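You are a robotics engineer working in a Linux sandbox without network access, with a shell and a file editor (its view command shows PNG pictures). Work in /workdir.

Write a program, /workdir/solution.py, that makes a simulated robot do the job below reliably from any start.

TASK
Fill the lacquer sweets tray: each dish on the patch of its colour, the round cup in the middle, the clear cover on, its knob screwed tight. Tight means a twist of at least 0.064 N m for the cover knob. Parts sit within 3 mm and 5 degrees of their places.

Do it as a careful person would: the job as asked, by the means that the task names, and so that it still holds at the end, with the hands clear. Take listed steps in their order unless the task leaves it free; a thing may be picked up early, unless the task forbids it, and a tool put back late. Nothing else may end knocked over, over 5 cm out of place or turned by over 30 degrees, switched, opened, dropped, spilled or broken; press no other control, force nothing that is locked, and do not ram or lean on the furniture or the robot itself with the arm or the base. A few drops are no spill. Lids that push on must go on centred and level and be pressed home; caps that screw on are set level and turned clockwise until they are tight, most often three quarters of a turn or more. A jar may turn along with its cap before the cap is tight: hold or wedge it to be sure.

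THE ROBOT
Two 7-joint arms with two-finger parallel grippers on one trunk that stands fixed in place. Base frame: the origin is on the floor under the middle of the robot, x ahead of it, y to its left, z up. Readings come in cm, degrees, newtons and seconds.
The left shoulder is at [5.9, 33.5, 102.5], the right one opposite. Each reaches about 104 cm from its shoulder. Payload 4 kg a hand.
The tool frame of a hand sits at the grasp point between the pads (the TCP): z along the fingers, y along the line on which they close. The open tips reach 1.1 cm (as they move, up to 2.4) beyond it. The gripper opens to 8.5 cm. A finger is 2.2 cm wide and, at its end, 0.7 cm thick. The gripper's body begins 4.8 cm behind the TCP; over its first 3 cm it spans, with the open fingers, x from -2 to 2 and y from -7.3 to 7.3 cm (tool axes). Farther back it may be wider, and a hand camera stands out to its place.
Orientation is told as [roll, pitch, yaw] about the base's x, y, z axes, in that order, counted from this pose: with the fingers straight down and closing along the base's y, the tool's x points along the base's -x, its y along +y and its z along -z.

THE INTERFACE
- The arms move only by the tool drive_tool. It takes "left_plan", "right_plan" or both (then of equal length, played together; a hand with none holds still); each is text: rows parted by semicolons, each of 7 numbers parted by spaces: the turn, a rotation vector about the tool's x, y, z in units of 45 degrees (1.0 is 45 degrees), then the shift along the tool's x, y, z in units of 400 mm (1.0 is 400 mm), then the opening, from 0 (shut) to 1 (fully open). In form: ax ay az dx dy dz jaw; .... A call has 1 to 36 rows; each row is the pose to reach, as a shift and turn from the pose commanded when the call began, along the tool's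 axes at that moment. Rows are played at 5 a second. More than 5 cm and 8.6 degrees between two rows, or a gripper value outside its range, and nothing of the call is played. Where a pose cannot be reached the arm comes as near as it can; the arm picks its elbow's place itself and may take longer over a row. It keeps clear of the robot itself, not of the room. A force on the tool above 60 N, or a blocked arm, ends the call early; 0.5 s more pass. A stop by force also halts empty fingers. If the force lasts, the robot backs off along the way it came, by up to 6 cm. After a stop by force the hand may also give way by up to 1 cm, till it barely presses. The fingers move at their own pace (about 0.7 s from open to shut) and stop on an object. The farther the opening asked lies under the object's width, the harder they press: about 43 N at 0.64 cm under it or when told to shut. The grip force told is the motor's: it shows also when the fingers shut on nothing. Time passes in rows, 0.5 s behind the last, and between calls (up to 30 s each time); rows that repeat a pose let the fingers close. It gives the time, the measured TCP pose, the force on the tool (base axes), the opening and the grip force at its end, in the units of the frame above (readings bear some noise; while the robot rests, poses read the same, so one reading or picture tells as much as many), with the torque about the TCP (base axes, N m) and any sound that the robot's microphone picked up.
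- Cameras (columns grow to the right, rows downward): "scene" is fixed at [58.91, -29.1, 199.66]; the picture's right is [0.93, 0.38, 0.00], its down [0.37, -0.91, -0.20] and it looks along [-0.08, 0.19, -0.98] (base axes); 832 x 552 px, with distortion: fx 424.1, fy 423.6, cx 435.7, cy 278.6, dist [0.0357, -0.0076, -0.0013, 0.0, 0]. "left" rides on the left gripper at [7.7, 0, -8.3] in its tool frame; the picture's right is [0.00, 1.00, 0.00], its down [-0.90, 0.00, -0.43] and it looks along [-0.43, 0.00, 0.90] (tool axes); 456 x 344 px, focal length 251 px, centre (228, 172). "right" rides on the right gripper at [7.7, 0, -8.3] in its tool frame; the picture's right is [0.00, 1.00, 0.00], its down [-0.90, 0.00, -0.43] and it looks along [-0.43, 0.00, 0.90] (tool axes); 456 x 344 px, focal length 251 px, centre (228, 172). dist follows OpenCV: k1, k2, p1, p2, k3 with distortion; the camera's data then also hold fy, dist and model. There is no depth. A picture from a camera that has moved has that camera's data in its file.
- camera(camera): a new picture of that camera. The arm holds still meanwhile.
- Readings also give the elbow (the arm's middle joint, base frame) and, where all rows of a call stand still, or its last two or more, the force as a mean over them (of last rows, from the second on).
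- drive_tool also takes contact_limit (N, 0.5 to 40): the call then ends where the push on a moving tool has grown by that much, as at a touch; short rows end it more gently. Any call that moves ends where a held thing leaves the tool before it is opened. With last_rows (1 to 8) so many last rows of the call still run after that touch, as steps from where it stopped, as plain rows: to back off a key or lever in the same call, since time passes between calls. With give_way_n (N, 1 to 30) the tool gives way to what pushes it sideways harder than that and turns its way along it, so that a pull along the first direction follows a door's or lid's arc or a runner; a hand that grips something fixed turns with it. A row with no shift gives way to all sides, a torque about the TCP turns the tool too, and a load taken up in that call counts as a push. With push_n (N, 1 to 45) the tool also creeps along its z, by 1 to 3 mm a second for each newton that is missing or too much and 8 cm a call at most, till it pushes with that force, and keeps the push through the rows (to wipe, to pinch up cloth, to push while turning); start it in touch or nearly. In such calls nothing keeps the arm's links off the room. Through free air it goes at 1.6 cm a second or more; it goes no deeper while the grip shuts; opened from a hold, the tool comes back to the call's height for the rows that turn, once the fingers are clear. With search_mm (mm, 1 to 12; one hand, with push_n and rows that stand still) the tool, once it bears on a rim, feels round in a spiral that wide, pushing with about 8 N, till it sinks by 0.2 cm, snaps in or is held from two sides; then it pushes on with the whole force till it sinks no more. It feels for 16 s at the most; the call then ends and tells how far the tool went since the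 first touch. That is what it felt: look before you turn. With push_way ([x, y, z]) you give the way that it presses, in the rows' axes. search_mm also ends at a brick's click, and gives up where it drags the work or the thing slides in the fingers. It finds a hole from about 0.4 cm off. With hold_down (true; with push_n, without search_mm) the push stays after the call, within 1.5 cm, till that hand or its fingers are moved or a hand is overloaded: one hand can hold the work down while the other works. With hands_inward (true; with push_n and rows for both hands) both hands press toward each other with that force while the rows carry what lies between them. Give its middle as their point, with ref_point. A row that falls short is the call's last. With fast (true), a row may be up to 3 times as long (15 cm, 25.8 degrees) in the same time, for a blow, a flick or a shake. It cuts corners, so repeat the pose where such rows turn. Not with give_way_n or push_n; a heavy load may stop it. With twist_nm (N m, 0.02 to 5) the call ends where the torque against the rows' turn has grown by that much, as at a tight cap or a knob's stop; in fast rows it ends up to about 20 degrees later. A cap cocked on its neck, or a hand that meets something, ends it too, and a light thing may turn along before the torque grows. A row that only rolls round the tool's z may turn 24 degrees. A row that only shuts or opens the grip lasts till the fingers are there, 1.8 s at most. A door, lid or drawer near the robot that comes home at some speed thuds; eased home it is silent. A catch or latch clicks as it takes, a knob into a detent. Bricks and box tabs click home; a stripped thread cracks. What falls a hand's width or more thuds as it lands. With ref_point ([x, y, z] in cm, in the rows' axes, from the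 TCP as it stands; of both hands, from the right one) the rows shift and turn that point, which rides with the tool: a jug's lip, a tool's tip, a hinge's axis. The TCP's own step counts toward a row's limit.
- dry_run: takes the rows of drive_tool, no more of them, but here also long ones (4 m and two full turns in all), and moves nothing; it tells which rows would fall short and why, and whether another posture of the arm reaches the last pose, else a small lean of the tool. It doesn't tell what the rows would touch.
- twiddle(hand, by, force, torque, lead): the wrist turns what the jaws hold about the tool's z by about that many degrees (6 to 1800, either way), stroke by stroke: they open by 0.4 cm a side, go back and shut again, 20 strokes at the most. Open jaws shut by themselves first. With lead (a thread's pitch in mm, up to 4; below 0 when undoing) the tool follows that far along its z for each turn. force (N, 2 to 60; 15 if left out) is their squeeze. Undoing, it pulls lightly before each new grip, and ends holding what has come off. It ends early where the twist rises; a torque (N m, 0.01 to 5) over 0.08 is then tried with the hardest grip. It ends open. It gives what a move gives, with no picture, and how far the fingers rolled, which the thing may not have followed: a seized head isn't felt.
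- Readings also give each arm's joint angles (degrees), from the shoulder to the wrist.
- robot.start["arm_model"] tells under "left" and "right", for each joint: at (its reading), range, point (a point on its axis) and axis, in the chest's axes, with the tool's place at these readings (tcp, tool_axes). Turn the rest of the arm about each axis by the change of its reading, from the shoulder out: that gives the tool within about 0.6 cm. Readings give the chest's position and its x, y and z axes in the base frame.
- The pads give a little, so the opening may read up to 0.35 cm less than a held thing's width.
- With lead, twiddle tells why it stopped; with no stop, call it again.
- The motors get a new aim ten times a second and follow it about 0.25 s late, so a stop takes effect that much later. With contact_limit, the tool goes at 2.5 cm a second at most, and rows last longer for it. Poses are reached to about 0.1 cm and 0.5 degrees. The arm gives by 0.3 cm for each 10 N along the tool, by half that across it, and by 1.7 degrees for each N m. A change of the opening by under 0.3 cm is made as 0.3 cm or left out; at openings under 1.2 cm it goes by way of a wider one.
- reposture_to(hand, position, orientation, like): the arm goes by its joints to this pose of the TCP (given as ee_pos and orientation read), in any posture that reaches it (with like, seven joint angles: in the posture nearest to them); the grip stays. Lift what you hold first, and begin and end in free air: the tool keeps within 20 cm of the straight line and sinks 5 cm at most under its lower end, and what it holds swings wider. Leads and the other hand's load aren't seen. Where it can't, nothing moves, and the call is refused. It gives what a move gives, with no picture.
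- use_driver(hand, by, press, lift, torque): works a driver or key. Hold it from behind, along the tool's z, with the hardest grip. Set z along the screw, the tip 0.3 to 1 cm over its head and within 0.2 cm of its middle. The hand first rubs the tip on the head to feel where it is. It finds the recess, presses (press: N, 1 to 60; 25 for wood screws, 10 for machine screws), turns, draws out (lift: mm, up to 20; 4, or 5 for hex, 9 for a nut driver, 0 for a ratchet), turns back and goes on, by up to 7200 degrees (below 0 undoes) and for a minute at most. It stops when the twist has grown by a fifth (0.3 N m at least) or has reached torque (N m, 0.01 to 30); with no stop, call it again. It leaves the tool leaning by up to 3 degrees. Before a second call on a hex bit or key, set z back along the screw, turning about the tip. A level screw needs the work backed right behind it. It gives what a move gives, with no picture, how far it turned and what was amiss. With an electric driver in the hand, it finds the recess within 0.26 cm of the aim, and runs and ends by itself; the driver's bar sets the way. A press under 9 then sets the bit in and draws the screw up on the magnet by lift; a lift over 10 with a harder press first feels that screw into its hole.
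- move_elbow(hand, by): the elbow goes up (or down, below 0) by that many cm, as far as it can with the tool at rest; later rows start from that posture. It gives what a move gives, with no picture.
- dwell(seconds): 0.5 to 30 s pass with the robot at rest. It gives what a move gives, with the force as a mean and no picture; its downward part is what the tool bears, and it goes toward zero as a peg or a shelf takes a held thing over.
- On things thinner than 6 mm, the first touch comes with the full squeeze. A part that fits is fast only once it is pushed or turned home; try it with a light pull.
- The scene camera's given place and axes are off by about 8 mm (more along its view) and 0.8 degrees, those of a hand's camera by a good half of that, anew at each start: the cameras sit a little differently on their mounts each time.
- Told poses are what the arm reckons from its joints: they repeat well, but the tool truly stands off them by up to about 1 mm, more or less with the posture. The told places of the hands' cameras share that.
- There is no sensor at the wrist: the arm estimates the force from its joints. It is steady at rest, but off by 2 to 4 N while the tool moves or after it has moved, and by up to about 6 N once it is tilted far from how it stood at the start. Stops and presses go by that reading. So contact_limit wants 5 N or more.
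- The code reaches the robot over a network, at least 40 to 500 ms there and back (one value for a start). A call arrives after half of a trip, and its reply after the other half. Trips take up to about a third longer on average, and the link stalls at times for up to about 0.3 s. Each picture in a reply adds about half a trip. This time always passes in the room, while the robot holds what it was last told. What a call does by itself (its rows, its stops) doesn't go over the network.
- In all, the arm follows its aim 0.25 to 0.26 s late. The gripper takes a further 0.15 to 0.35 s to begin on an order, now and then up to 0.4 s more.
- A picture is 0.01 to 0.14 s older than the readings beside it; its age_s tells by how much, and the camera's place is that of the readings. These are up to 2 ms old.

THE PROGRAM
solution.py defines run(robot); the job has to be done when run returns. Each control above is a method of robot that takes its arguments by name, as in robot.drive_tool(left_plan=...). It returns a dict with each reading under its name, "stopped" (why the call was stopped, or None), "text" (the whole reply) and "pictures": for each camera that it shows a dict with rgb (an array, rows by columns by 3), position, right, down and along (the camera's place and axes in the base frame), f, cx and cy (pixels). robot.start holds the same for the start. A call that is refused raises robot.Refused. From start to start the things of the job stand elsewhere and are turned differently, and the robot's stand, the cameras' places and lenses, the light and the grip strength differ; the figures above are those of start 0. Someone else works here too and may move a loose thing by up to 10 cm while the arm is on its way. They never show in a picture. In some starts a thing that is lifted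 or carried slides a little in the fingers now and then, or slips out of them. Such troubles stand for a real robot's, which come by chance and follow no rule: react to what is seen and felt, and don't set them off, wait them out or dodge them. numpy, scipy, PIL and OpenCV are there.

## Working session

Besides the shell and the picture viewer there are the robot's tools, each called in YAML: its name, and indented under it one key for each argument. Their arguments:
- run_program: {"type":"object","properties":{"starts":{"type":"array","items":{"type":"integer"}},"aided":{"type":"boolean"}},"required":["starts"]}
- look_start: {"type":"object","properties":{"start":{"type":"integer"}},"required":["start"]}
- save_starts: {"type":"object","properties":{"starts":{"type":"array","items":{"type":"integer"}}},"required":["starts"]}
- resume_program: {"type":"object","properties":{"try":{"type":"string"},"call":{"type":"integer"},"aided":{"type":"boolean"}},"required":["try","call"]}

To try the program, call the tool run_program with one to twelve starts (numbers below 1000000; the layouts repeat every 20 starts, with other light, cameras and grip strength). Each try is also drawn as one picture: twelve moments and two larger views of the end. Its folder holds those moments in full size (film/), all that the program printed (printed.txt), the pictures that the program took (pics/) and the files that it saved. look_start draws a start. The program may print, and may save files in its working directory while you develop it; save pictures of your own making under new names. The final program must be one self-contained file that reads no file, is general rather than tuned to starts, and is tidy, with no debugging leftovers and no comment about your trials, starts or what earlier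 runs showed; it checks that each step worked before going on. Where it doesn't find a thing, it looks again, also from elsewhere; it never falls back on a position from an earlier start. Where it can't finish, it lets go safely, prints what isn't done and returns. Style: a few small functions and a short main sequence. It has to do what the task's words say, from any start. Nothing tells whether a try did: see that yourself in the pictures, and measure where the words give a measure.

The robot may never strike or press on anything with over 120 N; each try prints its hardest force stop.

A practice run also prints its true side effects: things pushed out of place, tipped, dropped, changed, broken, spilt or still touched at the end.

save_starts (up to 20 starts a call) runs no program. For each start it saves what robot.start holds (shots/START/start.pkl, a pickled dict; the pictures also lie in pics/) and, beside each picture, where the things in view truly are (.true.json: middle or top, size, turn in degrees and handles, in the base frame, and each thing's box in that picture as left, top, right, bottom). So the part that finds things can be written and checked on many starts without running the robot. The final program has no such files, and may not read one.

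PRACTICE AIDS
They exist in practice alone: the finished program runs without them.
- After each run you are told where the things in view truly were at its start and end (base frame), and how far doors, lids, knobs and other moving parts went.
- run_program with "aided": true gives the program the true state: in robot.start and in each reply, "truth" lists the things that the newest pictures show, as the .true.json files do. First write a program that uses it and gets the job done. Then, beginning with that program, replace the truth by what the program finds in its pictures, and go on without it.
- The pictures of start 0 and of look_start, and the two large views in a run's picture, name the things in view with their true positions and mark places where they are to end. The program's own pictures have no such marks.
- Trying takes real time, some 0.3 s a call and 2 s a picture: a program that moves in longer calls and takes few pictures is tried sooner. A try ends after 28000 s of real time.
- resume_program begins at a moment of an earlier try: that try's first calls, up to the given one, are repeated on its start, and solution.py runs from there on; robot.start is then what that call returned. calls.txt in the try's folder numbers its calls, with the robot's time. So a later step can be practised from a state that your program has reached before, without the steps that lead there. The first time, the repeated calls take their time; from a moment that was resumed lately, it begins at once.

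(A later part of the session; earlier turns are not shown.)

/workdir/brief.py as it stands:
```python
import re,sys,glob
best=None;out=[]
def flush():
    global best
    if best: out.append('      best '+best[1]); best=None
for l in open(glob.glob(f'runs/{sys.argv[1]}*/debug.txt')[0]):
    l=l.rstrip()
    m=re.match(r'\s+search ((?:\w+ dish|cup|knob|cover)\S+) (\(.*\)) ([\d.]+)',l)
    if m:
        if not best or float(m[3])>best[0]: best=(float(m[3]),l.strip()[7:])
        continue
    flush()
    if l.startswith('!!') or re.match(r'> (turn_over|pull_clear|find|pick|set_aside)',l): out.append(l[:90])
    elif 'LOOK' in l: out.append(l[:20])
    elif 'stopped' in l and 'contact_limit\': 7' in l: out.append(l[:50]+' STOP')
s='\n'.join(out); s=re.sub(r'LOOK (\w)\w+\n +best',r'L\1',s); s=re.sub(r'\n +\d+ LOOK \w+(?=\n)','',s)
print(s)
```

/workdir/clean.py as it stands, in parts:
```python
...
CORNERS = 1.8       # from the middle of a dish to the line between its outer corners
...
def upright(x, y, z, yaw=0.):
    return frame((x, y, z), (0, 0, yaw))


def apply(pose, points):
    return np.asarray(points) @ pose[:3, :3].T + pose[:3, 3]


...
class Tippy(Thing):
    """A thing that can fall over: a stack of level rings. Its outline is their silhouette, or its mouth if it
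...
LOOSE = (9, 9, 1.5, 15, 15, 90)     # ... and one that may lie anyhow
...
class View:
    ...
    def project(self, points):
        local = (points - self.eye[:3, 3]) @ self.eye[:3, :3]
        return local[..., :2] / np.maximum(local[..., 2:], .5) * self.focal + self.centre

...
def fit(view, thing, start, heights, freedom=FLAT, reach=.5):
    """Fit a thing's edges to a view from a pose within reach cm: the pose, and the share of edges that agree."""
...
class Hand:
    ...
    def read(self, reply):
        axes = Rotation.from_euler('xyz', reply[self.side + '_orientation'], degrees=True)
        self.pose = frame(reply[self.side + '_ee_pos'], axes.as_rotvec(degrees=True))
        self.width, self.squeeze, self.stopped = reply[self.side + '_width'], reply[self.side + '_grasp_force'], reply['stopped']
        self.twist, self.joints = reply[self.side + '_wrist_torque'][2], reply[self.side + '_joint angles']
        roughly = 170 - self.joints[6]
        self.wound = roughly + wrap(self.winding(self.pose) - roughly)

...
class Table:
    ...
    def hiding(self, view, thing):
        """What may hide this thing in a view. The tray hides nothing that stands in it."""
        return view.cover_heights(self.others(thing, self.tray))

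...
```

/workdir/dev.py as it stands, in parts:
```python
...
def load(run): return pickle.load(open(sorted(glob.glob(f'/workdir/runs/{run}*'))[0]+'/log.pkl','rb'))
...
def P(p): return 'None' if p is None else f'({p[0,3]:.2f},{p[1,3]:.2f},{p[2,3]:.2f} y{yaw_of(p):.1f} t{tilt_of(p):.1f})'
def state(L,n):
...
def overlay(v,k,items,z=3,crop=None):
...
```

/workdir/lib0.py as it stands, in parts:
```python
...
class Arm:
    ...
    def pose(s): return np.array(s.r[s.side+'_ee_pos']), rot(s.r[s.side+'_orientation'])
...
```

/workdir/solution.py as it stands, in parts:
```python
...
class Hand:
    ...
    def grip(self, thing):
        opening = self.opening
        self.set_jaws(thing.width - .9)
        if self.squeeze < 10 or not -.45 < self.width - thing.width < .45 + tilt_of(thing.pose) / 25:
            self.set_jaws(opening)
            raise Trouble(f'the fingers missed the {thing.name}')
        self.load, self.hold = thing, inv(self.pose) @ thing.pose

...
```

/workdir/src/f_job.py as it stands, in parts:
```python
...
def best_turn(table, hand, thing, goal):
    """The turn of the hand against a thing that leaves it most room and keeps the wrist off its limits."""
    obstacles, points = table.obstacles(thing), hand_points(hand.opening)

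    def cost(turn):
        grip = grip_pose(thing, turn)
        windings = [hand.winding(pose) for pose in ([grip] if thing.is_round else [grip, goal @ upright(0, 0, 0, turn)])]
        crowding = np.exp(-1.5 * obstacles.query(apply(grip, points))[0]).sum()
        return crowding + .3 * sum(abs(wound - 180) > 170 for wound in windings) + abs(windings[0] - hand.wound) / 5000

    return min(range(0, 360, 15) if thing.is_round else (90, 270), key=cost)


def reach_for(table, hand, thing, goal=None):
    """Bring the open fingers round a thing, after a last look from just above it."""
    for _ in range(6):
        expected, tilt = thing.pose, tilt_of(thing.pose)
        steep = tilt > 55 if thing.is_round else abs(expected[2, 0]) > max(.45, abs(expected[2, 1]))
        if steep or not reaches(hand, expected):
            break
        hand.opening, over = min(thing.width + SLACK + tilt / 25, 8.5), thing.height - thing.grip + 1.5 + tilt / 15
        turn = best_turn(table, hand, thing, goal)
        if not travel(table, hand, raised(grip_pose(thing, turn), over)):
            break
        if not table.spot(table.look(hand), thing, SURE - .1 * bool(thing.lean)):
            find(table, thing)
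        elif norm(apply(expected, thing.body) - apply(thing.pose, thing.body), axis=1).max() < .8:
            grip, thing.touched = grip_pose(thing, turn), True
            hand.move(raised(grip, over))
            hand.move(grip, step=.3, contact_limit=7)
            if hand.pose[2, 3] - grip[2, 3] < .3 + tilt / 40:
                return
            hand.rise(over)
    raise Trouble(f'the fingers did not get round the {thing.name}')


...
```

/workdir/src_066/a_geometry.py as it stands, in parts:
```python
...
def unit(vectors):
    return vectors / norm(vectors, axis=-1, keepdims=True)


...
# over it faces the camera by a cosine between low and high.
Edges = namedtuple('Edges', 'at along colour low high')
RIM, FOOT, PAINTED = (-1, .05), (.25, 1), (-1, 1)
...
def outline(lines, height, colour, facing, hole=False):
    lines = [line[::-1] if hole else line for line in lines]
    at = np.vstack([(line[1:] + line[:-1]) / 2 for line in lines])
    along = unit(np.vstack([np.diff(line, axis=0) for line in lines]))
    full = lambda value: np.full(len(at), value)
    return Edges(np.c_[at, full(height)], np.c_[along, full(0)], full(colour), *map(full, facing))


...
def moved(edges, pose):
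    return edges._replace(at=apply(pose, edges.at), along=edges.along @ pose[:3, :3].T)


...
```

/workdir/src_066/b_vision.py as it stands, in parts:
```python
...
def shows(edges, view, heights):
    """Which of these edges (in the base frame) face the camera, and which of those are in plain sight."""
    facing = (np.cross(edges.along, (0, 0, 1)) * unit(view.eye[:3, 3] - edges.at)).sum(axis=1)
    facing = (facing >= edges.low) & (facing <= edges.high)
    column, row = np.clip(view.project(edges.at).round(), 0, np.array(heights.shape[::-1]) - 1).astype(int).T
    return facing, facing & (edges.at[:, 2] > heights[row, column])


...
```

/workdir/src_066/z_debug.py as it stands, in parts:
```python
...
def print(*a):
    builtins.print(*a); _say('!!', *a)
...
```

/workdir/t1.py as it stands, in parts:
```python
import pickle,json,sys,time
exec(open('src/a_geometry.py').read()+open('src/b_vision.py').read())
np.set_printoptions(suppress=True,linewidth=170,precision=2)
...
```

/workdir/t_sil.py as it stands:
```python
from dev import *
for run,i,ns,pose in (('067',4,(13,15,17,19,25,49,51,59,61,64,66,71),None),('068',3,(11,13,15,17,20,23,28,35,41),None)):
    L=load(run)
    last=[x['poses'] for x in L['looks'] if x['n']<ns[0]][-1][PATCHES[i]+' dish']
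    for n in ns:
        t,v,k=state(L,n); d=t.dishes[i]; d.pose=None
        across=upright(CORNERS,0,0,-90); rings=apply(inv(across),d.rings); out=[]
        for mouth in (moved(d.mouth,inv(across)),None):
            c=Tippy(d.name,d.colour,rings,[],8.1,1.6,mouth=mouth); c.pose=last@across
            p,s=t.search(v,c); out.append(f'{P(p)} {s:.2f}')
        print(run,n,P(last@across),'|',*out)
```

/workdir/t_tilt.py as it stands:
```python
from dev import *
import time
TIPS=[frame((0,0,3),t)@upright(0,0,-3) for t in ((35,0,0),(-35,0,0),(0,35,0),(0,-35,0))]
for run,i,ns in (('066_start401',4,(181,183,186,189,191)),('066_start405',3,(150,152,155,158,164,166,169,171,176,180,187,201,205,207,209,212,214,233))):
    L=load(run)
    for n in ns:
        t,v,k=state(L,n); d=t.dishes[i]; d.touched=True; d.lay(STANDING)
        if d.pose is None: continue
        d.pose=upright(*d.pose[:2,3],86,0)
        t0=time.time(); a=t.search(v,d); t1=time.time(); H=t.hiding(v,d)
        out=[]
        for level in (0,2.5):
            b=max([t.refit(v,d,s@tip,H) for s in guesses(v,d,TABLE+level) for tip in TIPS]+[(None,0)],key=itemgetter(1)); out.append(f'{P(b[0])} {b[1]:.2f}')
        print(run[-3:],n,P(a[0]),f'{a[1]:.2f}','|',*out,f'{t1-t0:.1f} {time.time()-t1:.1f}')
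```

```bash
cd /workdir; cat > t_sil2.py <<'E'
from dev import *
L=load('068'); ims=[]
last=[x['poses'] for x in L['looks'] if x['n']<11][-1]['pink dish']
for n in (11,13,15,17,20,41):
    t,v,k=state(L,n); d=t.dishes[3]; d.pose=None
    across=upright(CORNERS,0,0,-90); rings=apply(inv(across),d.rings)
    c=Tippy(d.name,d.colour,rings,[],8.1,1.6); c.pose=last@across; H=t.hiding(v,c)
    p,s=fit(v,c,c.pose,H,LOOSE,.8); print(n,P(p),round(s,2))
    u=v.project(apply(p,c.body).mean(0)).astype(int); x=int(np.clip(u[0]-90,0,276)); y=int(np.clip(u[1]-70,0,204))
    ims.append(overlay(v,k,[(c,p,H)],3,(x,y,x+180,y+140)))
cv2.imwrite('v/s.png',np.vstack([np.hstack(ims[:3]),np.hstack(ims[3:])]))
E
rm -f v/s.png; python t_sil2.py
```

```text
11 (51.38,6.86,85.60 y-127.0 t53.6) 0.61
13 (51.10,5.59,86.79 y-132.4 t55.2) 0.29
15 (50.71,5.64,86.80 y-161.1 t56.9) 0.41
17 (52.43,5.84,88.95 y-154.4 t47.5) 0.32
20 (51.46,6.86,86.94 y-136.4 t53.3) 0.3
41 (50.83,6.68,85.54 y-135.9 t59.1) 0.72
```

View /workdir/v/s.png

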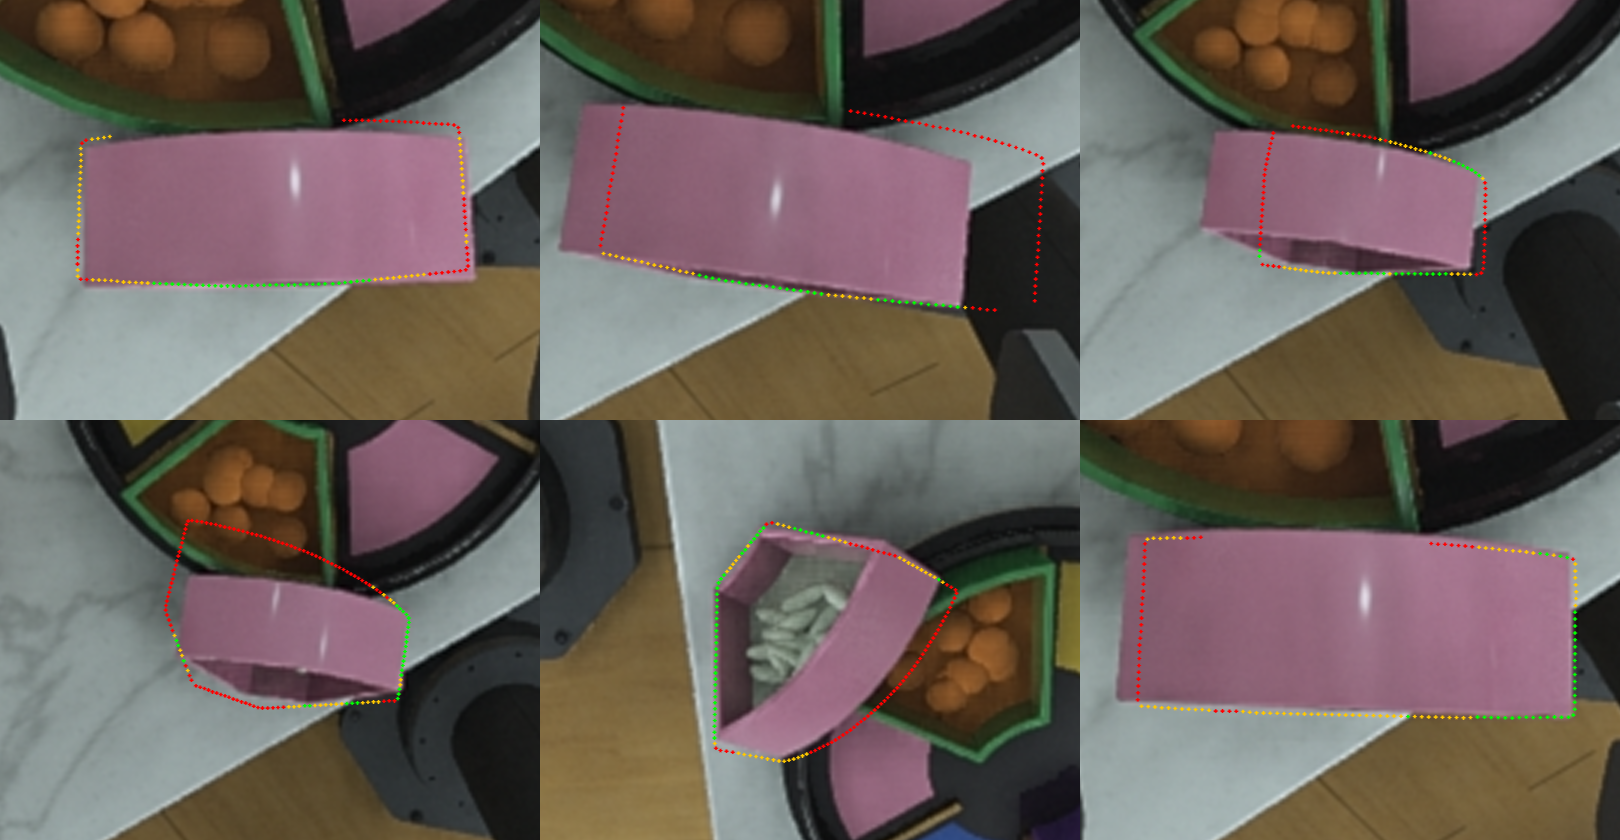

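```bash
cd /workdir; python - <<'E'
def sub(p,*pairs):
    s=open(p).read()
    for a,b in pairs:
        assert s.count(a)==1,(p,a,s.count(a)); s=s.replace(a,b)
    open(p,'w').write(s)
sub('src/a_geometry.py',
("'at along colour low high'","'at along wall colour low high'"),
("""    return Edges(np.c_[at, full(height)], np.c_[along, full(0)], full(colour), *map(full, facing))""",
 """    return Edges(np.c_[at, full(height)], np.c_[along, full(0)], np.c_[along[:, 1], -along[:, 0], full(0)], full(colour), *map(full, facing))"""),
("along=edges.along @ pose[:3, :3].T)","along=edges.along @ pose[:3, :3].T, wall=edges.wall @ pose[:3, :3].T)"))
sub('src/b_vision.py',
("(np.cross(edges.along, (0, 0, 1)) * unit(","(edges.wall * unit("))
E
./build.sh; python t_sil.py | cut -c1-110; python t_tilt.py | cut -c1-60
```

```text
1192 clean.py
067 13 (47.02,8.14,86.37 y-26.8 t49.5) | (46.65,4.93,82.80 y129.1 t0.0) 0.28 (47.17,8.32,86.99 y-31.8 t51.4) 0
067 15 (47.02,8.14,86.37 y-26.8 t49.5) | (46.82,7.93,86.10 y-24.5 t49.3) 0.65 (47.09,8.23,86.73 y-30.9 t47.5) 
067 17 (47.02,8.14,86.37 y-26.8 t49.5) | (46.97,8.19,86.38 y-26.6 t49.2) 0.88 (47.17,8.37,86.92 y-33.5 t49.9) 
067 19 (47.02,8.14,86.37 y-26.8 t49.5) | (46.65,4.90,82.80 y130.2 t0.0) 0.31 (47.13,8.37,86.95 y-31.4 t50.1) 0
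067 25 (47.02,8.14,86.37 y-26.8 t49.5) | (46.64,10.04,88.98 y35.3 t57.8) 0.59 (47.17,8.35,87.00 y-30.4 t51.5) 
067 49 (47.02,8.14,86.37 y-26.8 t49.5) | (46.68,5.02,82.80 y129.0 t0.0) 0.31 (47.14,8.32,86.93 y-30.9 t49.9) 0
067 51 (47.02,8.14,86.37 y-26.8 t49.5) | (46.89,8.02,86.23 y-26.4 t50.2) 0.70 (47.08,8.25,86.74 y-30.4 t48.2) 
067 59 (47.02,8.14,86.37 y-26.8 t49.5) | (46.96,8.19,86.54 y-28.4 t49.3) 0.83 (47.17,8.29,86.88 y-31.1 t48.7) 
067 61 (47.02,8.14,86.37 y-26.8 t49.5) | (47.05,8.27,86.57 y-28.8 t48.7) 0.87 (47.22,6.66,82.80 y-40.3 t0.0) 0
067 64 (47.02,8.14,86.37 y-26.8 t49.5) | (47.14,8.39,86.91 y-30.0 t48.5) 1.00 (47.29,8.34,86.74 y-29.0 t54.0) 
067 66 (47.02,8.14,86.37 y-26.8 t49.5) | (47.13,8.40,86.94 y-29.8 t48.7) 0.91 (47.15,8.48,86.58 y-33.6 t49.5) 
067 71 (47.02,8.14,86.37 y-26.8 t49.5) | (47.16,8.44,86.72 y-30.5 t47.7) 0.94 (46.98,6.06,82.80 y-146.4 t0.0) 
068 11 (51.18,6.93,85.33 y-133.0 t55.5) | (51.31,7.52,85.23 y-129.8 t56.0) 0.89 (51.38,6.86,85.60 y-127.0 t53.
068 13 (51.18,6.93,85.33 y-133.0 t55.5) | (49.17,4.55,85.82 y-124.8 t57.9) 0.64 (48.70,4.86,82.00 y170.4 t0.0)
068 15 (51.18,6.93,85.33 y-133.0 t55.5) | (51.18,6.61,85.97 y-130.0 t55.8) 0.81 (48.01,8.24,82.00 y55.4 t0.0) 
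068 17 (51.18,6.93,85.33 y-133.0 t55.5) | (50.97,6.61,85.46 y-135.0 t56.2) 0.89 (49.64,7.36,82.00 y142.2 t0.0)
068 20 (51.18,6.93,85.33 y-133.0 t55.5) | (51.25,6.66,85.57 y-131.5 t54.3) 1.00 (51.04,6.81,82.00 y-128.5 t0.0
068 23 (51.18,6.93,85.33 y-133.0 t55.5) | (51.25,6.76,85.75 y-132.0 t54.5) 0.93 (50.93,6.62,82.00 y-134.4 t0.0
068 28 (51.18,6.93,85.33 y-133.0 t55.5) | (51.26,6.69,85.90 y-131.1 t55.4) 0.93 (51.03,6.75,82.00 y-130.7 t0.0
068 35 (51.18,6.93,85.33 y-133.0 t55.5) | (50.07,7.82,82.68 y-128.9 t55.4) 0.81 (49.07,9.36,82.00 y47.9 t0.0) 
068 41 (51.18,6.93,85.33 y-133.0 t55.5) | (50.71,6.89,85.14 y-132.0 t55.5) 1.00 (50.83,6.68,85.54 y-135.9 t59.
401 181 (46.57,7.44,85.33 y59.6 t47.3) 0.97 | (46.58,7.44,85
401 183 (46.64,7.37,85.71 y60.7 t48.8) 0.91 | (46.51,7.40,85
401 186 (46.56,7.10,85.17 y61.4 t48.4) 0.85 | (44.85,7.61,82
401 189 (46.62,7.35,85.49 y60.0 t48.3) 0.98 | (46.64,7.35,85
401 191 (46.52,7.38,85.55 y59.8 t48.5) 0.93 | (46.54,7.38,85
405 150 (50.51,7.40,84.37 y-41.9 t54.7) 1.00 | (52.10,9.31,8
405 152 (50.46,7.37,84.63 y-41.5 t55.4) 1.00 | (50.64,7.23,8
405 155 (51.34,8.12,84.71 y-35.6 t56.3) 0.65 | (53.45,0.75,8
405 158 (50.43,7.37,84.10 y-41.5 t54.7) 0.96 | (50.36,7.32,8
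405 164 (50.46,7.38,84.48 y-41.5 t55.0) 0.96 | (50.52,7.44,8
405 166 (50.42,7.33,84.56 y-41.0 t55.5) 0.94 | (50.49,7.42,8
405 169 (50.44,7.41,84.14 y-41.2 t53.9) 1.00 | (50.41,7.36,8
405 171 (51.00,7.01,85.72 y-166.3 t57.5) 0.83 | (50.25,7.46,
405 176 (50.32,7.52,84.52 y-41.5 t54.9) 1.00 | (50.38,7.42,8
405 180 (53.74,4.13,82.00 y-178.5 t0.0) 0.53 | (49.54,6.68,8
405 187 (49.11,8.08,85.37 y-33.5 t34.4) 0.63 | (51.62,7.77,8
405 201 (52.18,9.15,81.85 y-16.8 t22.8) 0.71 | (51.90,9.29,8
405 205 (50.48,7.39,84.37 y-41.2 t55.6) 0.80 | (50.49,6.84,8
405 207 (50.53,7.40,84.42 y-42.8 t55.4) 0.87 | (50.46,7.63,8
405 209 (50.53,7.47,84.16 y-42.2 t55.4) 0.89 | (50.46,7.69,8
405 212 (50.67,7.27,84.97 y-42.4 t56.1) 0.91 | (49.00,7.39,8
405 214 (50.47,7.39,84.22 y-41.5 t54.1) 1.00 | (50.47,7.38,8
405 233 (49.09,8.56,82.00 y-44.7 t0.0) 0.84 | (50.37,7.46,84
```

```bash
cd /workdir; python - <<'E'
def sub(p,*pairs):
    s=open(p).read()
    for a,b in pairs:
        assert s.count(a)==1,(p,a,s.count(a)); s=s.replace(a,b)
    open(p,'w').write(s)
sub('src/f_job.py',
('''"""The turn of the hand against a thing that leaves it most room and keeps the wrist off its limits."""''',
 '''"""The turn of the hand against a thing that leaves it most room, keeps the wrist off its limits,
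    and shows the camera the top of a tilted thing."""'''),
('''        return crowding + .3 * sum(abs(wound - 180) > 170 for wound in windings) + abs(windings[0] - hand.wound) / 5000
''','''        strain = .3 * sum(abs(wound - 180) > 170 for wound in windings) + abs(windings[0] - hand.wound) / 5000
        return crowding + strain + grip[:3, 0] @ thing.pose[:3, 2]
'''),
("steep = tilt > 55 if thing.is_round else abs(expected[2, 0]) > max(.45, abs(expected[2, 1]))",
 "steep = not thing.is_round and abs(expected[2, 0]) > max(.45, abs(expected[2, 1]))      # along the jaws"))
E
./build.sh; cat stress.py >> solution.py; python -c "exec(open('solution.py').read())"; cp -r src src_069
```

```text
1194 clean.py
```

run_program:
  starts: [401,405,408,409,410,411,412,413]
  aided: true

```text
start 401: the program ran to its end; ended at 1109 s after 531 calls; force stops 0; side effects: none; picture: runs/069_start401/film.png
truly, at the start (base frame, cm): lacquer sweets tray middle [46.0, 6.7, 83.0], turned -89.0 degrees; red sweets dish middle [48.4, 25.6, 83.5], turned -85.0 degrees; yellow sweets dish middle [40.8, 39.7, 83.5], turned 34.0 degrees; green sweets dish middle [50.5, -9.5, 83.5], turned -73.0 degrees; pink sweets dish middle [37.8, 24.5, 83.5], turned 91.0 degrees; blue sweets dish middle [60.7, 32.0, 83.5], turned 0.0 degrees; purple sweets dish middle [39.4, -12.5, 83.5], turned -105.0 degrees; round sweets cup middle [51.6, -20.2, 84.2], turned 159.0 degrees; clear tray cover middle [44.3, -36.8, 85.0], turned 10.0 degrees; cover knob middle [37.8, -20.8, 83.5], turned -152.0 degrees; juice glass middle [65.0, 42.0, 86.0], turned -82.0 degrees; pestle middle [63.0, 20.0, 90.0], turned -90.0 degrees; tea cup middle [63.0, 50.0, 84.1], turned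 -86.0 degrees; tea cup middle [63.0, 57.0, 84.1], turned -98.0 degrees; perilla bunch middle [67.2, -18.5, 83.6], turned -90.0 degrees; mint bunch middle [67.2, -12.0, 83.6], turned -90.0 degrees
truly, at the end (base frame, cm): lacquer sweets tray middle [46.4, 6.7, 83.0], turned -89.0 degrees; red sweets dish middle [52.1, 6.8, 84.3], turned -88.0 degrees; yellow sweets dish middle [49.2, 11.7, 84.3], turned -29.0 degrees; green sweets dish middle [43.4, 11.6, 84.3], turned 30.0 degrees; pink sweets dish middle [40.7, 6.6, 84.3], turned 91.0 degrees; blue sweets dish middle [43.7, 1.7, 84.3], turned 151.0 degrees; purple sweets dish middle [49.4, 1.8, 84.3], turned -148.0 degrees; round sweets cup middle [46.4, 6.7, 85.0], turned -178.0 degrees; clear tray cover middle [46.5, 6.7, 85.8], turned 40.0 degrees; cover knob middle [46.5, 6.7, 89.6], turned 105.0 degrees; lime middle [63.0, -42.0, 84.0], turned -80.0 degrees; juice glass middle [65.0, 42.0, 86.0], turned -82.0 degrees; tea cup middle [63.0, 50.0, 84.1], turned -86.0 degrees; tea cup middle [63.0, 57.0, 84.1], turned -98.0 degrees; sponge middle [65.0, -33.0, 83.6]; pestle middle [63.0, 20.0, 90.0], turned -90.0 degrees
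Trouble: the purple dish slipped out of the fingers
Trouble: the green dish slipped out of the fingers
Trouble: the pink dish slipped out of the fingers
Trouble: the red dish slipped out of the fingers
Trouble: the blue dish slipped out of the fingers
Trouble: the fingers did not get round the blue dish
Trouble: the yellow dish slipped out of the fingers
Trouble: the yellow dish does not go down on its seat
Trouble: the cup slipped out of the fingers
Trouble: the knob slipped out of the fingers
Trouble: the cover slipped out of the fingers
Done: the tray is filled and covered, and the knob bore a twist of 0.39 N m.

start 405: the program ran to its end; ended at 849 s after 417 calls; force stops 0; side effects: none; picture: runs/069_start405/film.png
truly, at the start (base frame, cm): lacquer sweets tray middle [57.9, 1.5, 83.0], turned -88.0 degrees; red sweets dish middle [62.3, 19.5, 83.5], turned 46.0 degrees; yellow sweets dish middle [53.4, 38.5, 83.5], turned 50.0 degrees; green sweets dish middle [69.6, -18.5, 83.5], turned -94.0 degrees; pink sweets dish middle [49.9, 18.3, 83.5], turned -5.0 degrees; blue sweets dish middle [72.0, 29.8, 83.5], turned 90.0 degrees; purple sweets dish middle [58.7, -16.4, 83.5], turned 159.0 degrees; round sweets cup middle [60.4, -25.7, 84.2], turned -73.0 degrees; clear tray cover middle [55.5, -42.8, 85.0], turned -159.0 degrees; cover knob middle [52.9, -25.4, 83.5], turned 178.0 degrees
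truly, at the end (base frame, cm): lacquer sweets tray middle [58.1, 1.5, 83.0], turned -88.0 degrees; red sweets dish middle [63.8, 1.7, 84.3], turned -88.0 degrees; yellow sweets dish middle [60.8, 6.5, 84.3], turned -29.0 degrees; green sweets dish middle [55.1, 6.4, 84.3], turned 31.0 degrees; pink sweets dish middle [52.4, 1.3, 84.3], turned 92.0 degrees; blue sweets dish middle [55.4, -3.5, 84.3], turned 152.0 degrees; purple sweets dish middle [61.0, -3.3, 84.3], turned -148.0 degrees; round sweets cup middle [58.1, 1.5, 85.0], turned -47.0 degrees; clear tray cover middle [58.2, 1.4, 85.8], turned -124.0 degrees; cover knob middle [58.2, 1.4, 89.6], turned -133.0 degrees; lime middle [78.0, -47.0, 84.0], turned -80.0 degrees
Trouble: the green dish slipped out of the fingers
Trouble: the purple dish slipped out of the fingers
Trouble: the fingers did not get round the purple dish
Trouble: the pink dish slipped out of the fingers
Trouble: the red dish slipped out of the fingers
Trouble: the blue dish slipped out of the fingers
Trouble: the knob slipped out of the fingers
Done: the tray is filled and covered, and the knob bore a twist of 0.29 N m.

start 408: the program ran to its end; ended at 1167 s after 530 calls; force stops 0; side effects: none; picture: runs/069_start408/film.png
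truly, at the start (base frame, cm): lacquer sweets tray middle [44.0, 2.2, 83.0], turned -86.0 degrees; red sweets dish middle [53.9, 21.2, 83.5], turned 135.0 degrees; yellow sweets dish middle [37.9, 43.0, 83.5], turned 108.0 degrees; green sweets dish middle [54.1, -14.8, 83.5], turned -18.0 degrees; pink sweets dish middle [37.6, 19.5, 83.5], turned 49.0 degrees; blue sweets dish middle [52.4, 38.2, 83.5], turned 140.0 degrees; purple sweets dish middle [41.2, -17.4, 83.5], turned 21.0 degrees; round sweets cup middle [52.1, -25.6, 84.2], turned 54.0 degrees; clear tray cover middle [45.9, -42.6, 85.0], turned 82.0 degrees; cover knob middle [41.0, -25.2, 83.5], turned -100.0 degrees; pestle middle [63.0, 15.0, 90.0], turned -90.0 degrees; juice glass middle [65.0, 37.0, 86.0], turned -82.0 degrees; tea cup middle [63.0, 45.0, 84.1], turned -86.0 degrees; stone mortar middle [68.0, 3.0, 86.3], turned -90.0 degrees
truly, at the end (base frame, cm): lacquer sweets tray middle [44.2, 2.0, 83.0], turned -87.0 degrees; red sweets dish middle [49.9, 2.3, 84.3], turned -87.0 degrees; yellow sweets dish middle [46.8, 7.0, 84.3], turned -27.0 degrees; green sweets dish middle [41.1, 6.7, 84.3], turned 33.0 degrees; pink sweets dish middle [38.5, 1.7, 84.3], turned 93.0 degrees; blue sweets dish middle [41.6, -3.1, 84.3], turned 152.0 degrees; purple sweets dish middle [47.3, -2.7, 84.3], turned -146.0 degrees; round sweets cup middle [44.2, 1.8, 85.0], turned 80.0 degrees; clear tray cover middle [44.3, 2.0, 85.8], turned 141.0 degrees; cover knob middle [44.3, 2.0, 89.6], turned 66.0 degrees; lime middle [63.0, -47.0, 84.0], turned -80.0 degrees; tea cup middle [63.0, 45.0, 84.1], turned -86.0 degrees; tea cup middle [63.0, 52.0, 84.1], turned -98.0 degrees; juice glass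 middle [65.0, 37.0, 86.0], turned -82.0 degrees; sponge middle [65.0, -38.0, 83.6]; measuring cup middle [65.0, 62.0, 85.9], turned -101.0 degrees
Trouble: the purple dish slipped out of the fingers
Trouble: the fingers did not get round the purple dish
Trouble: the pink dish slipped out of the fingers
Trouble: the fingers did not get round the pink dish
Trouble: the red dish slipped out of the fingers
Trouble: the blue dish slipped out of the fingers
Trouble: the yellow dish slipped out of the fingers
Trouble: the cup slipped out of the fingers
Trouble: the cover slipped out of the fingers
Done: the tray is filled and covered, and the knob bore a twist of 0.32 N m.

start 409: the program ran to its end; ended at 5217 s after 2131 calls; force stops 0; side effects: sw knob on the floor; picture: runs/069_start409/film.png
truly, at the start (base frame, cm): lacquer sweets tray middle [48.3, -2.3, 83.0], turned -85.0 degrees; red sweets dish middle [53.6, 19.0, 83.5], turned -104.0 degrees; yellow sweets dish middle [35.7, 30.6, 83.5], turned 123.0 degrees; green sweets dish middle [50.3, -19.6, 83.5], turned -70.0 degrees; pink sweets dish middle [37.3, 18.0, 83.5], turned -52.0 degrees; blue sweets dish middle [47.3, 31.4, 83.5], turned -62.0 degrees; purple sweets dish middle [40.0, -28.1, 83.5], turned -91.0 degrees; round sweets cup middle [50.7, -29.2, 84.2], turned -5.0 degrees; clear tray cover middle [46.3, -47.9, 85.0], turned 162.0 degrees; cover knob middle [32.8, -23.5, 83.5], turned -150.0 degrees; pestle middle [63.0, 10.0, 90.0], turned -90.0 degrees; stone mortar middle [68.0, -2.0, 86.3], turned -90.0 degrees; juice glass middle [65.0, 32.0, 86.0], turned -82.0 degrees; citrus press ram middle [85.2, 18.0, 107.3], slid to 0.0 (shut 0.0, open 7.0); perilla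 bunch middle [67.2, -28.5, 83.6], turned -90.0 degrees; mint bunch middle [67.2, -22.0, 83.6], turned -90.0 degrees
truly, at the end (base frame, cm): lacquer sweets tray middle [48.4, -2.4, 83.0], turned -85.0 degrees; red sweets dish middle [54.0, -1.8, 84.3], turned -85.0 degrees; yellow sweets dish middle [50.8, 2.8, 84.3], turned -25.0 degrees; green sweets dish middle [45.1, 2.3, 84.3], turned 35.0 degrees; pink sweets dish middle [42.7, -2.9, 84.3], turned 95.0 degrees; blue sweets dish middle [46.0, -7.6, 84.3], turned 155.0 degrees; purple sweets dish middle [51.6, -7.0, 84.3], turned -144.0 degrees; round sweets cup middle [48.4, -2.4, 85.0], turned 34.0 degrees; clear tray cover middle [46.3, -48.0, 85.0], turned 162.0 degrees; cover knob middle [28.5, 10.7, 1.4], turned -137.0 degrees; tea cup middle [63.0, 40.0, 84.1], turned -86.0 degrees; lime middle [63.0, -52.0, 84.0], turned -80.0 degrees; sponge middle [65.0, -43.0, 83.6]; juice glass middle [65.0, 32.0, 86.0], turned -82.0 degrees; kumquat middle [71.0, -52.0, 83.4], turned -93.0 degrees; perilla bunch middle [67.2, -28.5, 83.6], turned -90.0 degrees
truly, parts that move: citrus press ram slides from 0 (shut) to 70 (open) mm: 0 at the start, 0 to 0 on the way, 0 at the end
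Trouble: the purple dish slipped out of the fingers
Trouble: the green dish slipped out of the fingers
Trouble: the pink dish slipped out of the fingers
Trouble: the red dish slipped out of the fingers
Trouble: the red dish slipped out of the fingers
Trouble: the red dish slipped out of the fingers
Trouble: the yellow dish slipped out of the fingers
Trouble: the blue dish slipped out of the fingers
Trouble: the cup slipped out of the fingers
Trouble: the knob slipped out of the fingers
Trouble: the fingers did not get round the knob
Trouble: the fingers did not get round the knob
Trouble: the knob was not found
Trouble: the fingers did not get round the knob
Trouble: the knob was not found
Trouble: the fingers did not get round the knob
Trouble: the knob was not found
Trouble: the fingers did not get round the knob
Not done, gave up on the knob. Not in place: cover. The knob is not known to be tight.

start 410: the program ran to its end; ended at 1663 s after 735 calls; force stops 0; side effects: none; picture: runs/069_start410/film.png
truly, at the start (base frame, cm): lacquer sweets tray middle [44.6, 13.6, 83.0], turned -87.0 degrees; red sweets dish middle [52.5, 31.1, 83.5], turned -4.0 degrees; yellow sweets dish middle [38.3, 49.0, 83.5], turned 70.0 degrees; green sweets dish middle [54.4, -2.4, 83.5], turned 177.0 degrees; pink sweets dish middle [41.3, 31.7, 83.5], turned 152.0 degrees; blue sweets dish middle [51.9, 46.5, 83.5], turned 92.0 degrees; purple sweets dish middle [36.3, -2.4, 83.5], turned 176.0 degrees; round sweets cup middle [48.2, -13.5, 84.2], turned -106.0 degrees; clear tray cover middle [45.5, -31.5, 85.0], turned -11.0 degrees; cover knob middle [35.1, -14.1, 83.5], turned 145.0 degrees; mint bunch middle [67.2, -7.0, 83.6], turned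 -90.0 degrees; perilla bunch middle [67.2, -13.5, 83.6], turned -90.0 degrees; sponge middle [65.0, -28.0, 83.6]; pestle middle [63.0, 25.0, 90.0], turned -90.0 degrees; stone mortar middle [68.0, 13.0, 86.3], turned -90.0 degrees; lime middle [63.0, -37.0, 84.0], turned -80.0 degrees
truly, at the end (base frame, cm): lacquer sweets tray middle [44.5, 13.8, 83.0], turned -88.0 degrees; red sweets dish middle [50.1, 14.0, 84.3], turned -88.0 degrees; yellow sweets dish middle [47.1, 18.9, 84.3], turned -27.0 degrees; green sweets dish middle [41.5, 18.6, 84.3], turned 32.0 degrees; pink sweets dish middle [38.8, 13.6, 84.3], turned 92.0 degrees; blue sweets dish middle [41.9, 8.8, 84.3], turned 153.0 degrees; purple sweets dish middle [47.6, 9.0, 84.3], turned -148.0 degrees; round sweets cup middle [44.5, 13.8, 85.0], turned 70.0 degrees; clear tray cover middle [44.7, 13.8, 85.8], turned -25.0 degrees; cover knob middle [44.7, 13.8, 89.6], turned -121.0 degrees; lime middle [63.0, -37.0, 84.0], turned -80.0 degrees; juice glass middle [65.2, 47.4, 86.0], turned -81.0 degrees; tea cup middle [63.0, 55.0, 84.1], turned -86.0 degrees; pestle middle [63.0, 25.0, 90.0], turned -90.0 degrees; sponge middle [65.0, -28.0, 83.6]; kumquat middle [71.0, -37.0, 83.4], turned -93.0 degrees
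truly, parts that move: citrus press ram slides from 0 (shut) to 70 (open) mm: 0 at the start, 0 to 0 on the way, 0 at the end; herb spinner crank turns from 0 (shut) to 360 (open) degrees: -0 at the start, -0 to -0 on the way, -0 at the end
Trouble: the green dish slipped out of the fingers
Trouble: the green dish slipped out of the fingers
Trouble: the green dish slipped out of the fingers
Trouble: the purple dish slipped out of the fingers
Trouble: the fingers did not get round the purple dish
Trouble: the red dish slipped out of the fingers
Trouble: the fingers did not get round the red dish
Trouble: the pink dish slipped out of the fingers
Trouble: the yellow dish slipped out of the fingers
Trouble: the yellow dish slipped out of the fingers
Trouble: the fingers did not get round the yellow dish
Trouble: the cup slipped out of the fingers
Trouble: the cup slipped out of the fingers
Trouble: the knob slipped out of the fingers
Trouble: the knob slipped out of the fingers
Trouble: the knob slipped out of the fingers
Trouble: the cover slipped out of the fingers
Done: the tray is filled and covered, and the knob bore a twist of 0.15 N m.

start 411: the program ran to its end; ended at 1105 s after 520 calls; force stops 0; side effects: none; picture: runs/069_start411/film.png
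truly, at the start (base frame, cm): lacquer sweets tray middle [57.4, -1.5, 83.0], turned -94.0 degrees; red sweets dish middle [58.3, 15.3, 83.5], turned -100.0 degrees; yellow sweets dish middle [47.5, 30.9, 83.5], turned -138.0 degrees; green sweets dish middle [58.4, -19.3, 83.5], turned -18.0 degrees; pink sweets dish middle [46.0, 13.8, 83.5], turned -10.0 degrees; blue sweets dish middle [68.7, 21.7, 83.5], turned -54.0 degrees; purple sweets dish middle [45.9, -19.2, 83.5], turned -98.0 degrees; round sweets cup middle [63.2, -30.4, 84.2], turned -91.0 degrees; clear tray cover middle [54.9, -49.0, 85.0], turned -37.0 degrees; cover knob middle [55.0, -29.7, 83.5], turned -147.0 degrees; pestle middle [73.0, 10.0, 90.0], turned -90.0 degrees; sponge middle [75.0, -43.0, 83.6]; perilla bunch middle [77.2, -28.5, 83.6], turned -90.0 degrees; stone mortar middle [78.0, -2.0, 86.3], turned -90.0 degrees; mint bunch middle [77.2, -22.0, 83.6], turned -90.0 degrees; lime middle [73.0, -52.0, 84.0], turned -80.0 degrees
truly, at the end (base frame, cm): lacquer sweets tray middle [57.6, -1.4, 83.0], turned -94.0 degrees; red sweets dish middle [63.3, -1.9, 84.3], turned -95.0 degrees; yellow sweets dish middle [60.8, 3.3, 84.3], turned -35.0 degrees; green sweets dish middle [55.1, 3.7, 84.3], turned 26.0 degrees; pink sweets dish middle [52.0, -0.9, 84.3], turned 86.0 degrees; blue sweets dish middle [54.4, -6.1, 84.3], turned 145.0 degrees; purple sweets dish middle [60.1, -6.4, 84.3], turned -154.0 degrees; round sweets cup middle [57.5, -1.4, 85.0], turned -64.0 degrees; clear tray cover middle [57.7, -1.3, 85.8], turned 9.0 degrees; cover knob middle [57.7, -1.3, 89.6], turned -125.0 degrees; tea cup middle [73.0, 47.0, 84.1], turned -98.0 degrees; tea cup middle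 [73.0, 40.0, 84.1], turned -86.0 degrees; lime middle [73.0, -52.0, 84.0], turned -80.0 degrees; sponge middle [75.0, -43.0, 83.6]; juice glass middle [75.0, 32.0, 86.0], turned -82.0 degrees
Trouble: the green dish slipped out of the fingers
Trouble: the pink dish slipped out of the fingers
Trouble: the yellow dish slipped out of the fingers
Trouble: the yellow dish does not go down on its seat
Trouble: the yellow dish does not go down on its seat
Trouble: the knob slipped out of the fingers
Trouble: the cover slipped out of the fingers
Done: the tray is filled and covered, and the knob bore a twist of 0.16 N m.

start 412: the program ran to its end; ended at 1073 s after 467 calls; force stops 0; side effects: none; picture: runs/069_start412/film.png
truly, at the start (base frame, cm): lacquer sweets tray middle [45.8, 3.0, 83.0], turned -89.0 degrees; red sweets dish middle [49.8, 21.8, 83.5], turned 134.0 degrees; yellow sweets dish middle [48.7, 43.1, 83.5], turned -21.0 degrees; green sweets dish middle [45.4, -16.0, 83.5], turned -120.0 degrees; pink sweets dish middle [36.8, 21.1, 83.5], turned 0.0 degrees; blue sweets dish middle [43.2, 32.5, 83.5], turned 1.0 degrees; purple sweets dish middle [34.4, -14.6, 83.5], turned -58.0 degrees; round sweets cup middle [50.5, -25.5, 84.2], turned -90.0 degrees; clear tray cover middle [44.7, -42.3, 85.0], turned 73.0 degrees; cover knob middle [34.2, -23.9, 83.5], turned 90.0 degrees; pestle middle [63.0, 15.0, 90.0], turned -90.0 degrees; juice glass middle [65.0, 37.0, 86.0], turned -82.0 degrees; tea cup middle [63.0, 45.0, 84.1], turned -86.0 degrees; stone mortar middle [68.0, 3.0, 86.3], turned -90.0 degrees; mint bunch middle [67.3, -17.0, 83.6], turned -90.0 degrees; perilla bunch middle [67.3, -23.5, 83.6],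 turned -90.0 degrees
truly, at the end (base frame, cm): lacquer sweets tray middle [45.6, 3.0, 83.0], turned -89.0 degrees; red sweets dish middle [51.2, 3.1, 84.3], turned -89.0 degrees; yellow sweets dish middle [48.3, 8.0, 84.3], turned -29.0 degrees; green sweets dish middle [42.7, 7.9, 84.3], turned 31.0 degrees; pink sweets dish middle [39.9, 2.9, 84.3], turned 91.0 degrees; blue sweets dish middle [42.8, -2.0, 84.3], turned 151.0 degrees; purple sweets dish middle [48.4, -1.9, 84.3], turned -149.0 degrees; round sweets cup middle [45.6, 3.0, 85.0], turned -69.0 degrees; clear tray cover middle [45.7, 3.0, 85.8], turned 108.0 degrees; cover knob middle [45.7, 3.0, 89.6], turned -18.0 degrees; tea cup middle [63.0, 45.0, 84.1], turned -86.0 degrees; lime middle [63.0, -47.0, 84.0], turned -80.0 degrees; tea cup middle [63.0, 52.0, 84.1], turned -98.0 degrees; juice glass middle [65.0, 37.0, 86.0], turned -82.0 degrees; sponge middle [65.0, -38.0, 83.6]; measuring cup middle [65.0, 62.0, 85.9], turned -101.0 degrees
Trouble: the green dish slipped out of the fingers
Trouble: the pink dish slipped out of the fingers
Trouble: the red dish slipped out of the fingers
Trouble: the blue dish slipped out of the fingers
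Trouble: the yellow dish slipped out of the fingers
Trouble: the cup slipped out of the fingers
Trouble: the knob slipped out of the fingers
Trouble: the cover slipped out of the fingers
Done: the tray is filled and covered, and the knob bore a twist of 0.35 N m.

start 413: the program ran to its end; ended at 970 s after 419 calls; force stops 0; side effects: none; picture: runs/069_start413/film.png
truly, at the start (base frame, cm): lacquer sweets tray middle [58.6, 3.1, 83.0], turned -91.0 degrees; red sweets dish middle [68.3, 25.8, 83.5], turned 102.0 degrees; yellow sweets dish middle [52.9, 45.4, 83.5], turned -58.0 degrees; green sweets dish middle [64.5, -13.7, 83.5], turned 23.0 degrees; pink sweets dish middle [57.4, 23.2, 83.5], turned -65.0 degrees; blue sweets dish middle [68.3, 43.8, 83.5], turned 22.0 degrees; purple sweets dish middle [52.4, -12.5, 83.5], turned 166.0 degrees; round sweets cup middle [57.8, -25.9, 84.2], turned 111.0 degrees; clear tray cover middle [57.8, -42.2, 85.0], turned -90.0 degrees; cover knob middle [50.4, -22.8, 83.5], turned 157.0 degrees; pestle middle [78.0, 15.0, 90.0], turned -90.0 degrees
truly, at the end (base frame, cm): lacquer sweets tray middle [58.6, 3.1, 83.0], turned -91.0 degrees; red sweets dish middle [64.4, 2.9, 84.3], turned -91.0 degrees; yellow sweets dish middle [61.6, 7.9, 84.3], turned -31.0 degrees; green sweets dish middle [55.9, 8.1, 84.3], turned 29.0 degrees; pink sweets dish middle [53.0, 3.2, 84.3], turned 88.0 degrees; blue sweets dish middle [55.6, -1.8, 84.3], turned 150.0 degrees; purple sweets dish middle [61.4, -1.9, 84.3], turned -151.0 degrees; round sweets cup middle [58.7, 3.0, 85.0], turned 136.0 degrees; clear tray cover middle [58.7, 3.0, 85.8], turned -49.0 degrees; cover knob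 middle [58.7, 3.0, 89.6], turned 164.0 degrees
Trouble: the green dish slipped out of the fingers
Trouble: the purple dish slipped out of the fingers
Trouble: the pink dish slipped out of the fingers
Trouble: the cup slipped out of the fingers
Trouble: the cover slipped out of the fingers
Done: the tray is filled and covered, and the knob bore a twist of 0.20 N m.
```

```bash
cd /workdir; python brief.py 069_start409 | sed -n '/DROP knob/,$p' | awk '{ if ($0 ~ /^ +[0-9]+ L/ && $NF+0 < .45) next; print }' | head -75; grep -B3 -A3 'DROP knob' runs/069_start409/debug.txt | cut -c1-150
```

```text
!! STAGED DROP knob 9
!! Trouble: the knob slipped out of the fingers
> find  knob
  417 Lr knob180 (45.92,-47.27,87.24 y0.0 t0.0) 0.57
  419 Lr knob90 (45.72,-36.29,82.00 y-79.0 t0.0) 0.76
> pick  right knob
  422 Lr knob90 (45.75,-36.31,82.00 y-80.3 t0.0) 0.95
  424 t880.0 r n12 (45.80,-36.24,88.35 y-170.1 t0. STOP
  428 Lr knob90 (45.73,-36.32,82.00 y-80.2 t0.0) 0.99
  430 t886.2 r n12 (45.80,-36.29,88.32 y-170.6 t0. STOP
  434 Lr knob90 (45.75,-36.31,82.00 y-80.1 t0.0) 0.99
  436 t892.3 r n12 (45.73,-36.28,88.33 y-170.0 t0. STOP
  440 Lr knob90 (45.73,-36.31,82.00 y-79.9 t0.0) 0.99
  442 t898.5 r n12 (45.72,-36.27,88.34 y-170.0 t0. STOP
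  446 Lr knob90 (45.76,-36.33,82.00 y-80.3 t0.0) 0.97
  448 t904.5 r n12 (45.76,-36.27,88.32 y-170.1 t0. STOP
  452 Lr knob90 (45.76,-36.31,82.00 y-80.6 t0.0) 0.97
  454 t910.7 r n12 (45.81,-36.33,88.34 y-170.6 t0. STOP
!! Trouble: the fingers did not get round the knob
> find  knob
  458 Lr knob90 (45.73,-36.28,82.00 y-80.5 t0.0) 0.90
> pull_clear  knob
> pick  right knob
  460 Lr knob0 (45.28,-36.30,82.00 y-169.8 t0.0) 0.61
> set_aside  right
> find  knob
  474 Lr knob90 (45.62,-32.03,82.00 y-68.1 t0.0) 0.85
> pick  right knob
  476 Lr knob90 (45.62,-32.06,82.00 y-68.4 t0.0) 0.97
> turn_over  right
> pick  right knob
> find  knob
  540 Lr knob73 (45.98,-46.80,87.25 y-61.9 t0.0) 0.45
  542 Lr knob73 (46.73,-46.06,87.82 y-86.5 t0.0) 0.61
> find  knob
  581 Lr knob180 (45.93,-47.32,87.25 y0.0 t0.0) 0.58
  583 Lr knob73 (46.65,-46.00,87.85 y-50.3 t0.0) 0.63
  585 Lr knob73 (47.11,-47.00,87.22 y-77.2 t0.0) 0.45
> find  knob
  622 Lr knob180 (45.94,-47.33,87.22 y-50.3 t0.0) 0.59
  624 Lr knob73 (46.71,-46.01,87.85 y-84.1 t0.0) 0.66
> find  knob
  663 Lr knob180 (45.98,-47.37,87.22 y-84.1 t0.0) 0.58
  665 Lr knob73 (46.70,-46.04,87.85 y-85.8 t0.0) 0.68
> find  knob
  703 Lr knob180 (45.93,-47.37,87.22 y-85.8 t0.0) 0.58
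  705 Lr knob73 (46.67,-46.05,87.85 y-47.2 t0.0) 0.61
  707 Lr knob73 (47.09,-46.95,87.22 y-75.2 t0.0) 0.47
> find  knob
  744 Lr knob180 (45.95,-47.38,87.22 y-47.2 t0.0) 0.58
  746 Lr knob73 (46.57,-46.88,87.22 y33.5 t0.0) 0.58
!! Trouble: the fingers did not get round the knob
> find  knob
  782 Lr knob90 (45.62,-46.43,87.85 y31.0 t0.0) 0.62
  784 Lr knob73 (45.55,-51.24,87.02 y13.8 t0.0) 0.57
> find  cover
  796 Lr cover0 (46.35,-48.04,82.00 y0.0 t0.0) 0.90
> find  knob
  823 Lr knob90 (45.84,-46.93,87.23 y27.8 t0.0) 0.65
  825 Lr knob73 (46.55,-46.81,87.22 y25.4 t0.0) 0.61
> pull_clear  knob
> pick  right knob
> find  knob
!! Trouble: the knob was not found
> find  knob
  902 Lr knob90 (45.71,-46.62,87.62 y29.4 t0.0) 0.63
  904 Lr knob73 (46.59,-46.71,87.25 y11.7 t0.0) 0.64
  906 Lr knob73 (47.30,-46.84,87.36 y-14.9 t0.0) 0.49
> find  cover
  916 Lr cover0 (46.33,-48.04,82.00 y0.0 t0.0) 0.94
> find  knob
  943 Lr knob180 (45.93,-47.36,87.23 y0.0 t0.0) 0.58
  945 Lr knob73 (46.70,-46.08,87.85 y-52.1 t0.0) 0.65
> pick  right knob
> find  knob
  387 t791.0 r n1 (32.78,-23.43,86.79 y0.0 t0.2) w20 j [-19, 21, -48, 129, 25, 39, 133] jaw 3.0 20.9 F[-0.3, 1.9, -1.2] Tz 0.06   
> set_on  right cover  
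  388 t792.0 r n2 (32.84,-23.45,89.33 y-0.1 t0.2) w20 j [-23, 18, -52, 127, 20, 44, 138] jaw 3.0 21.1 F[-1.2, 0.6, -1.5] Tz 0.06   
!! STAGED DROP knob 9
  389 t795.2 r n15 (46.30,-47.92,94.05 y-39.7 t0.4) w20 j [-46, 27, -36, 98, 18, 61, 144] jaw 3.84 0.1 F[-0.1, 0.2, -0.9] Tz 0.02   
!! Trouble: the knob slipped out of the fingers
> make_safe 
```

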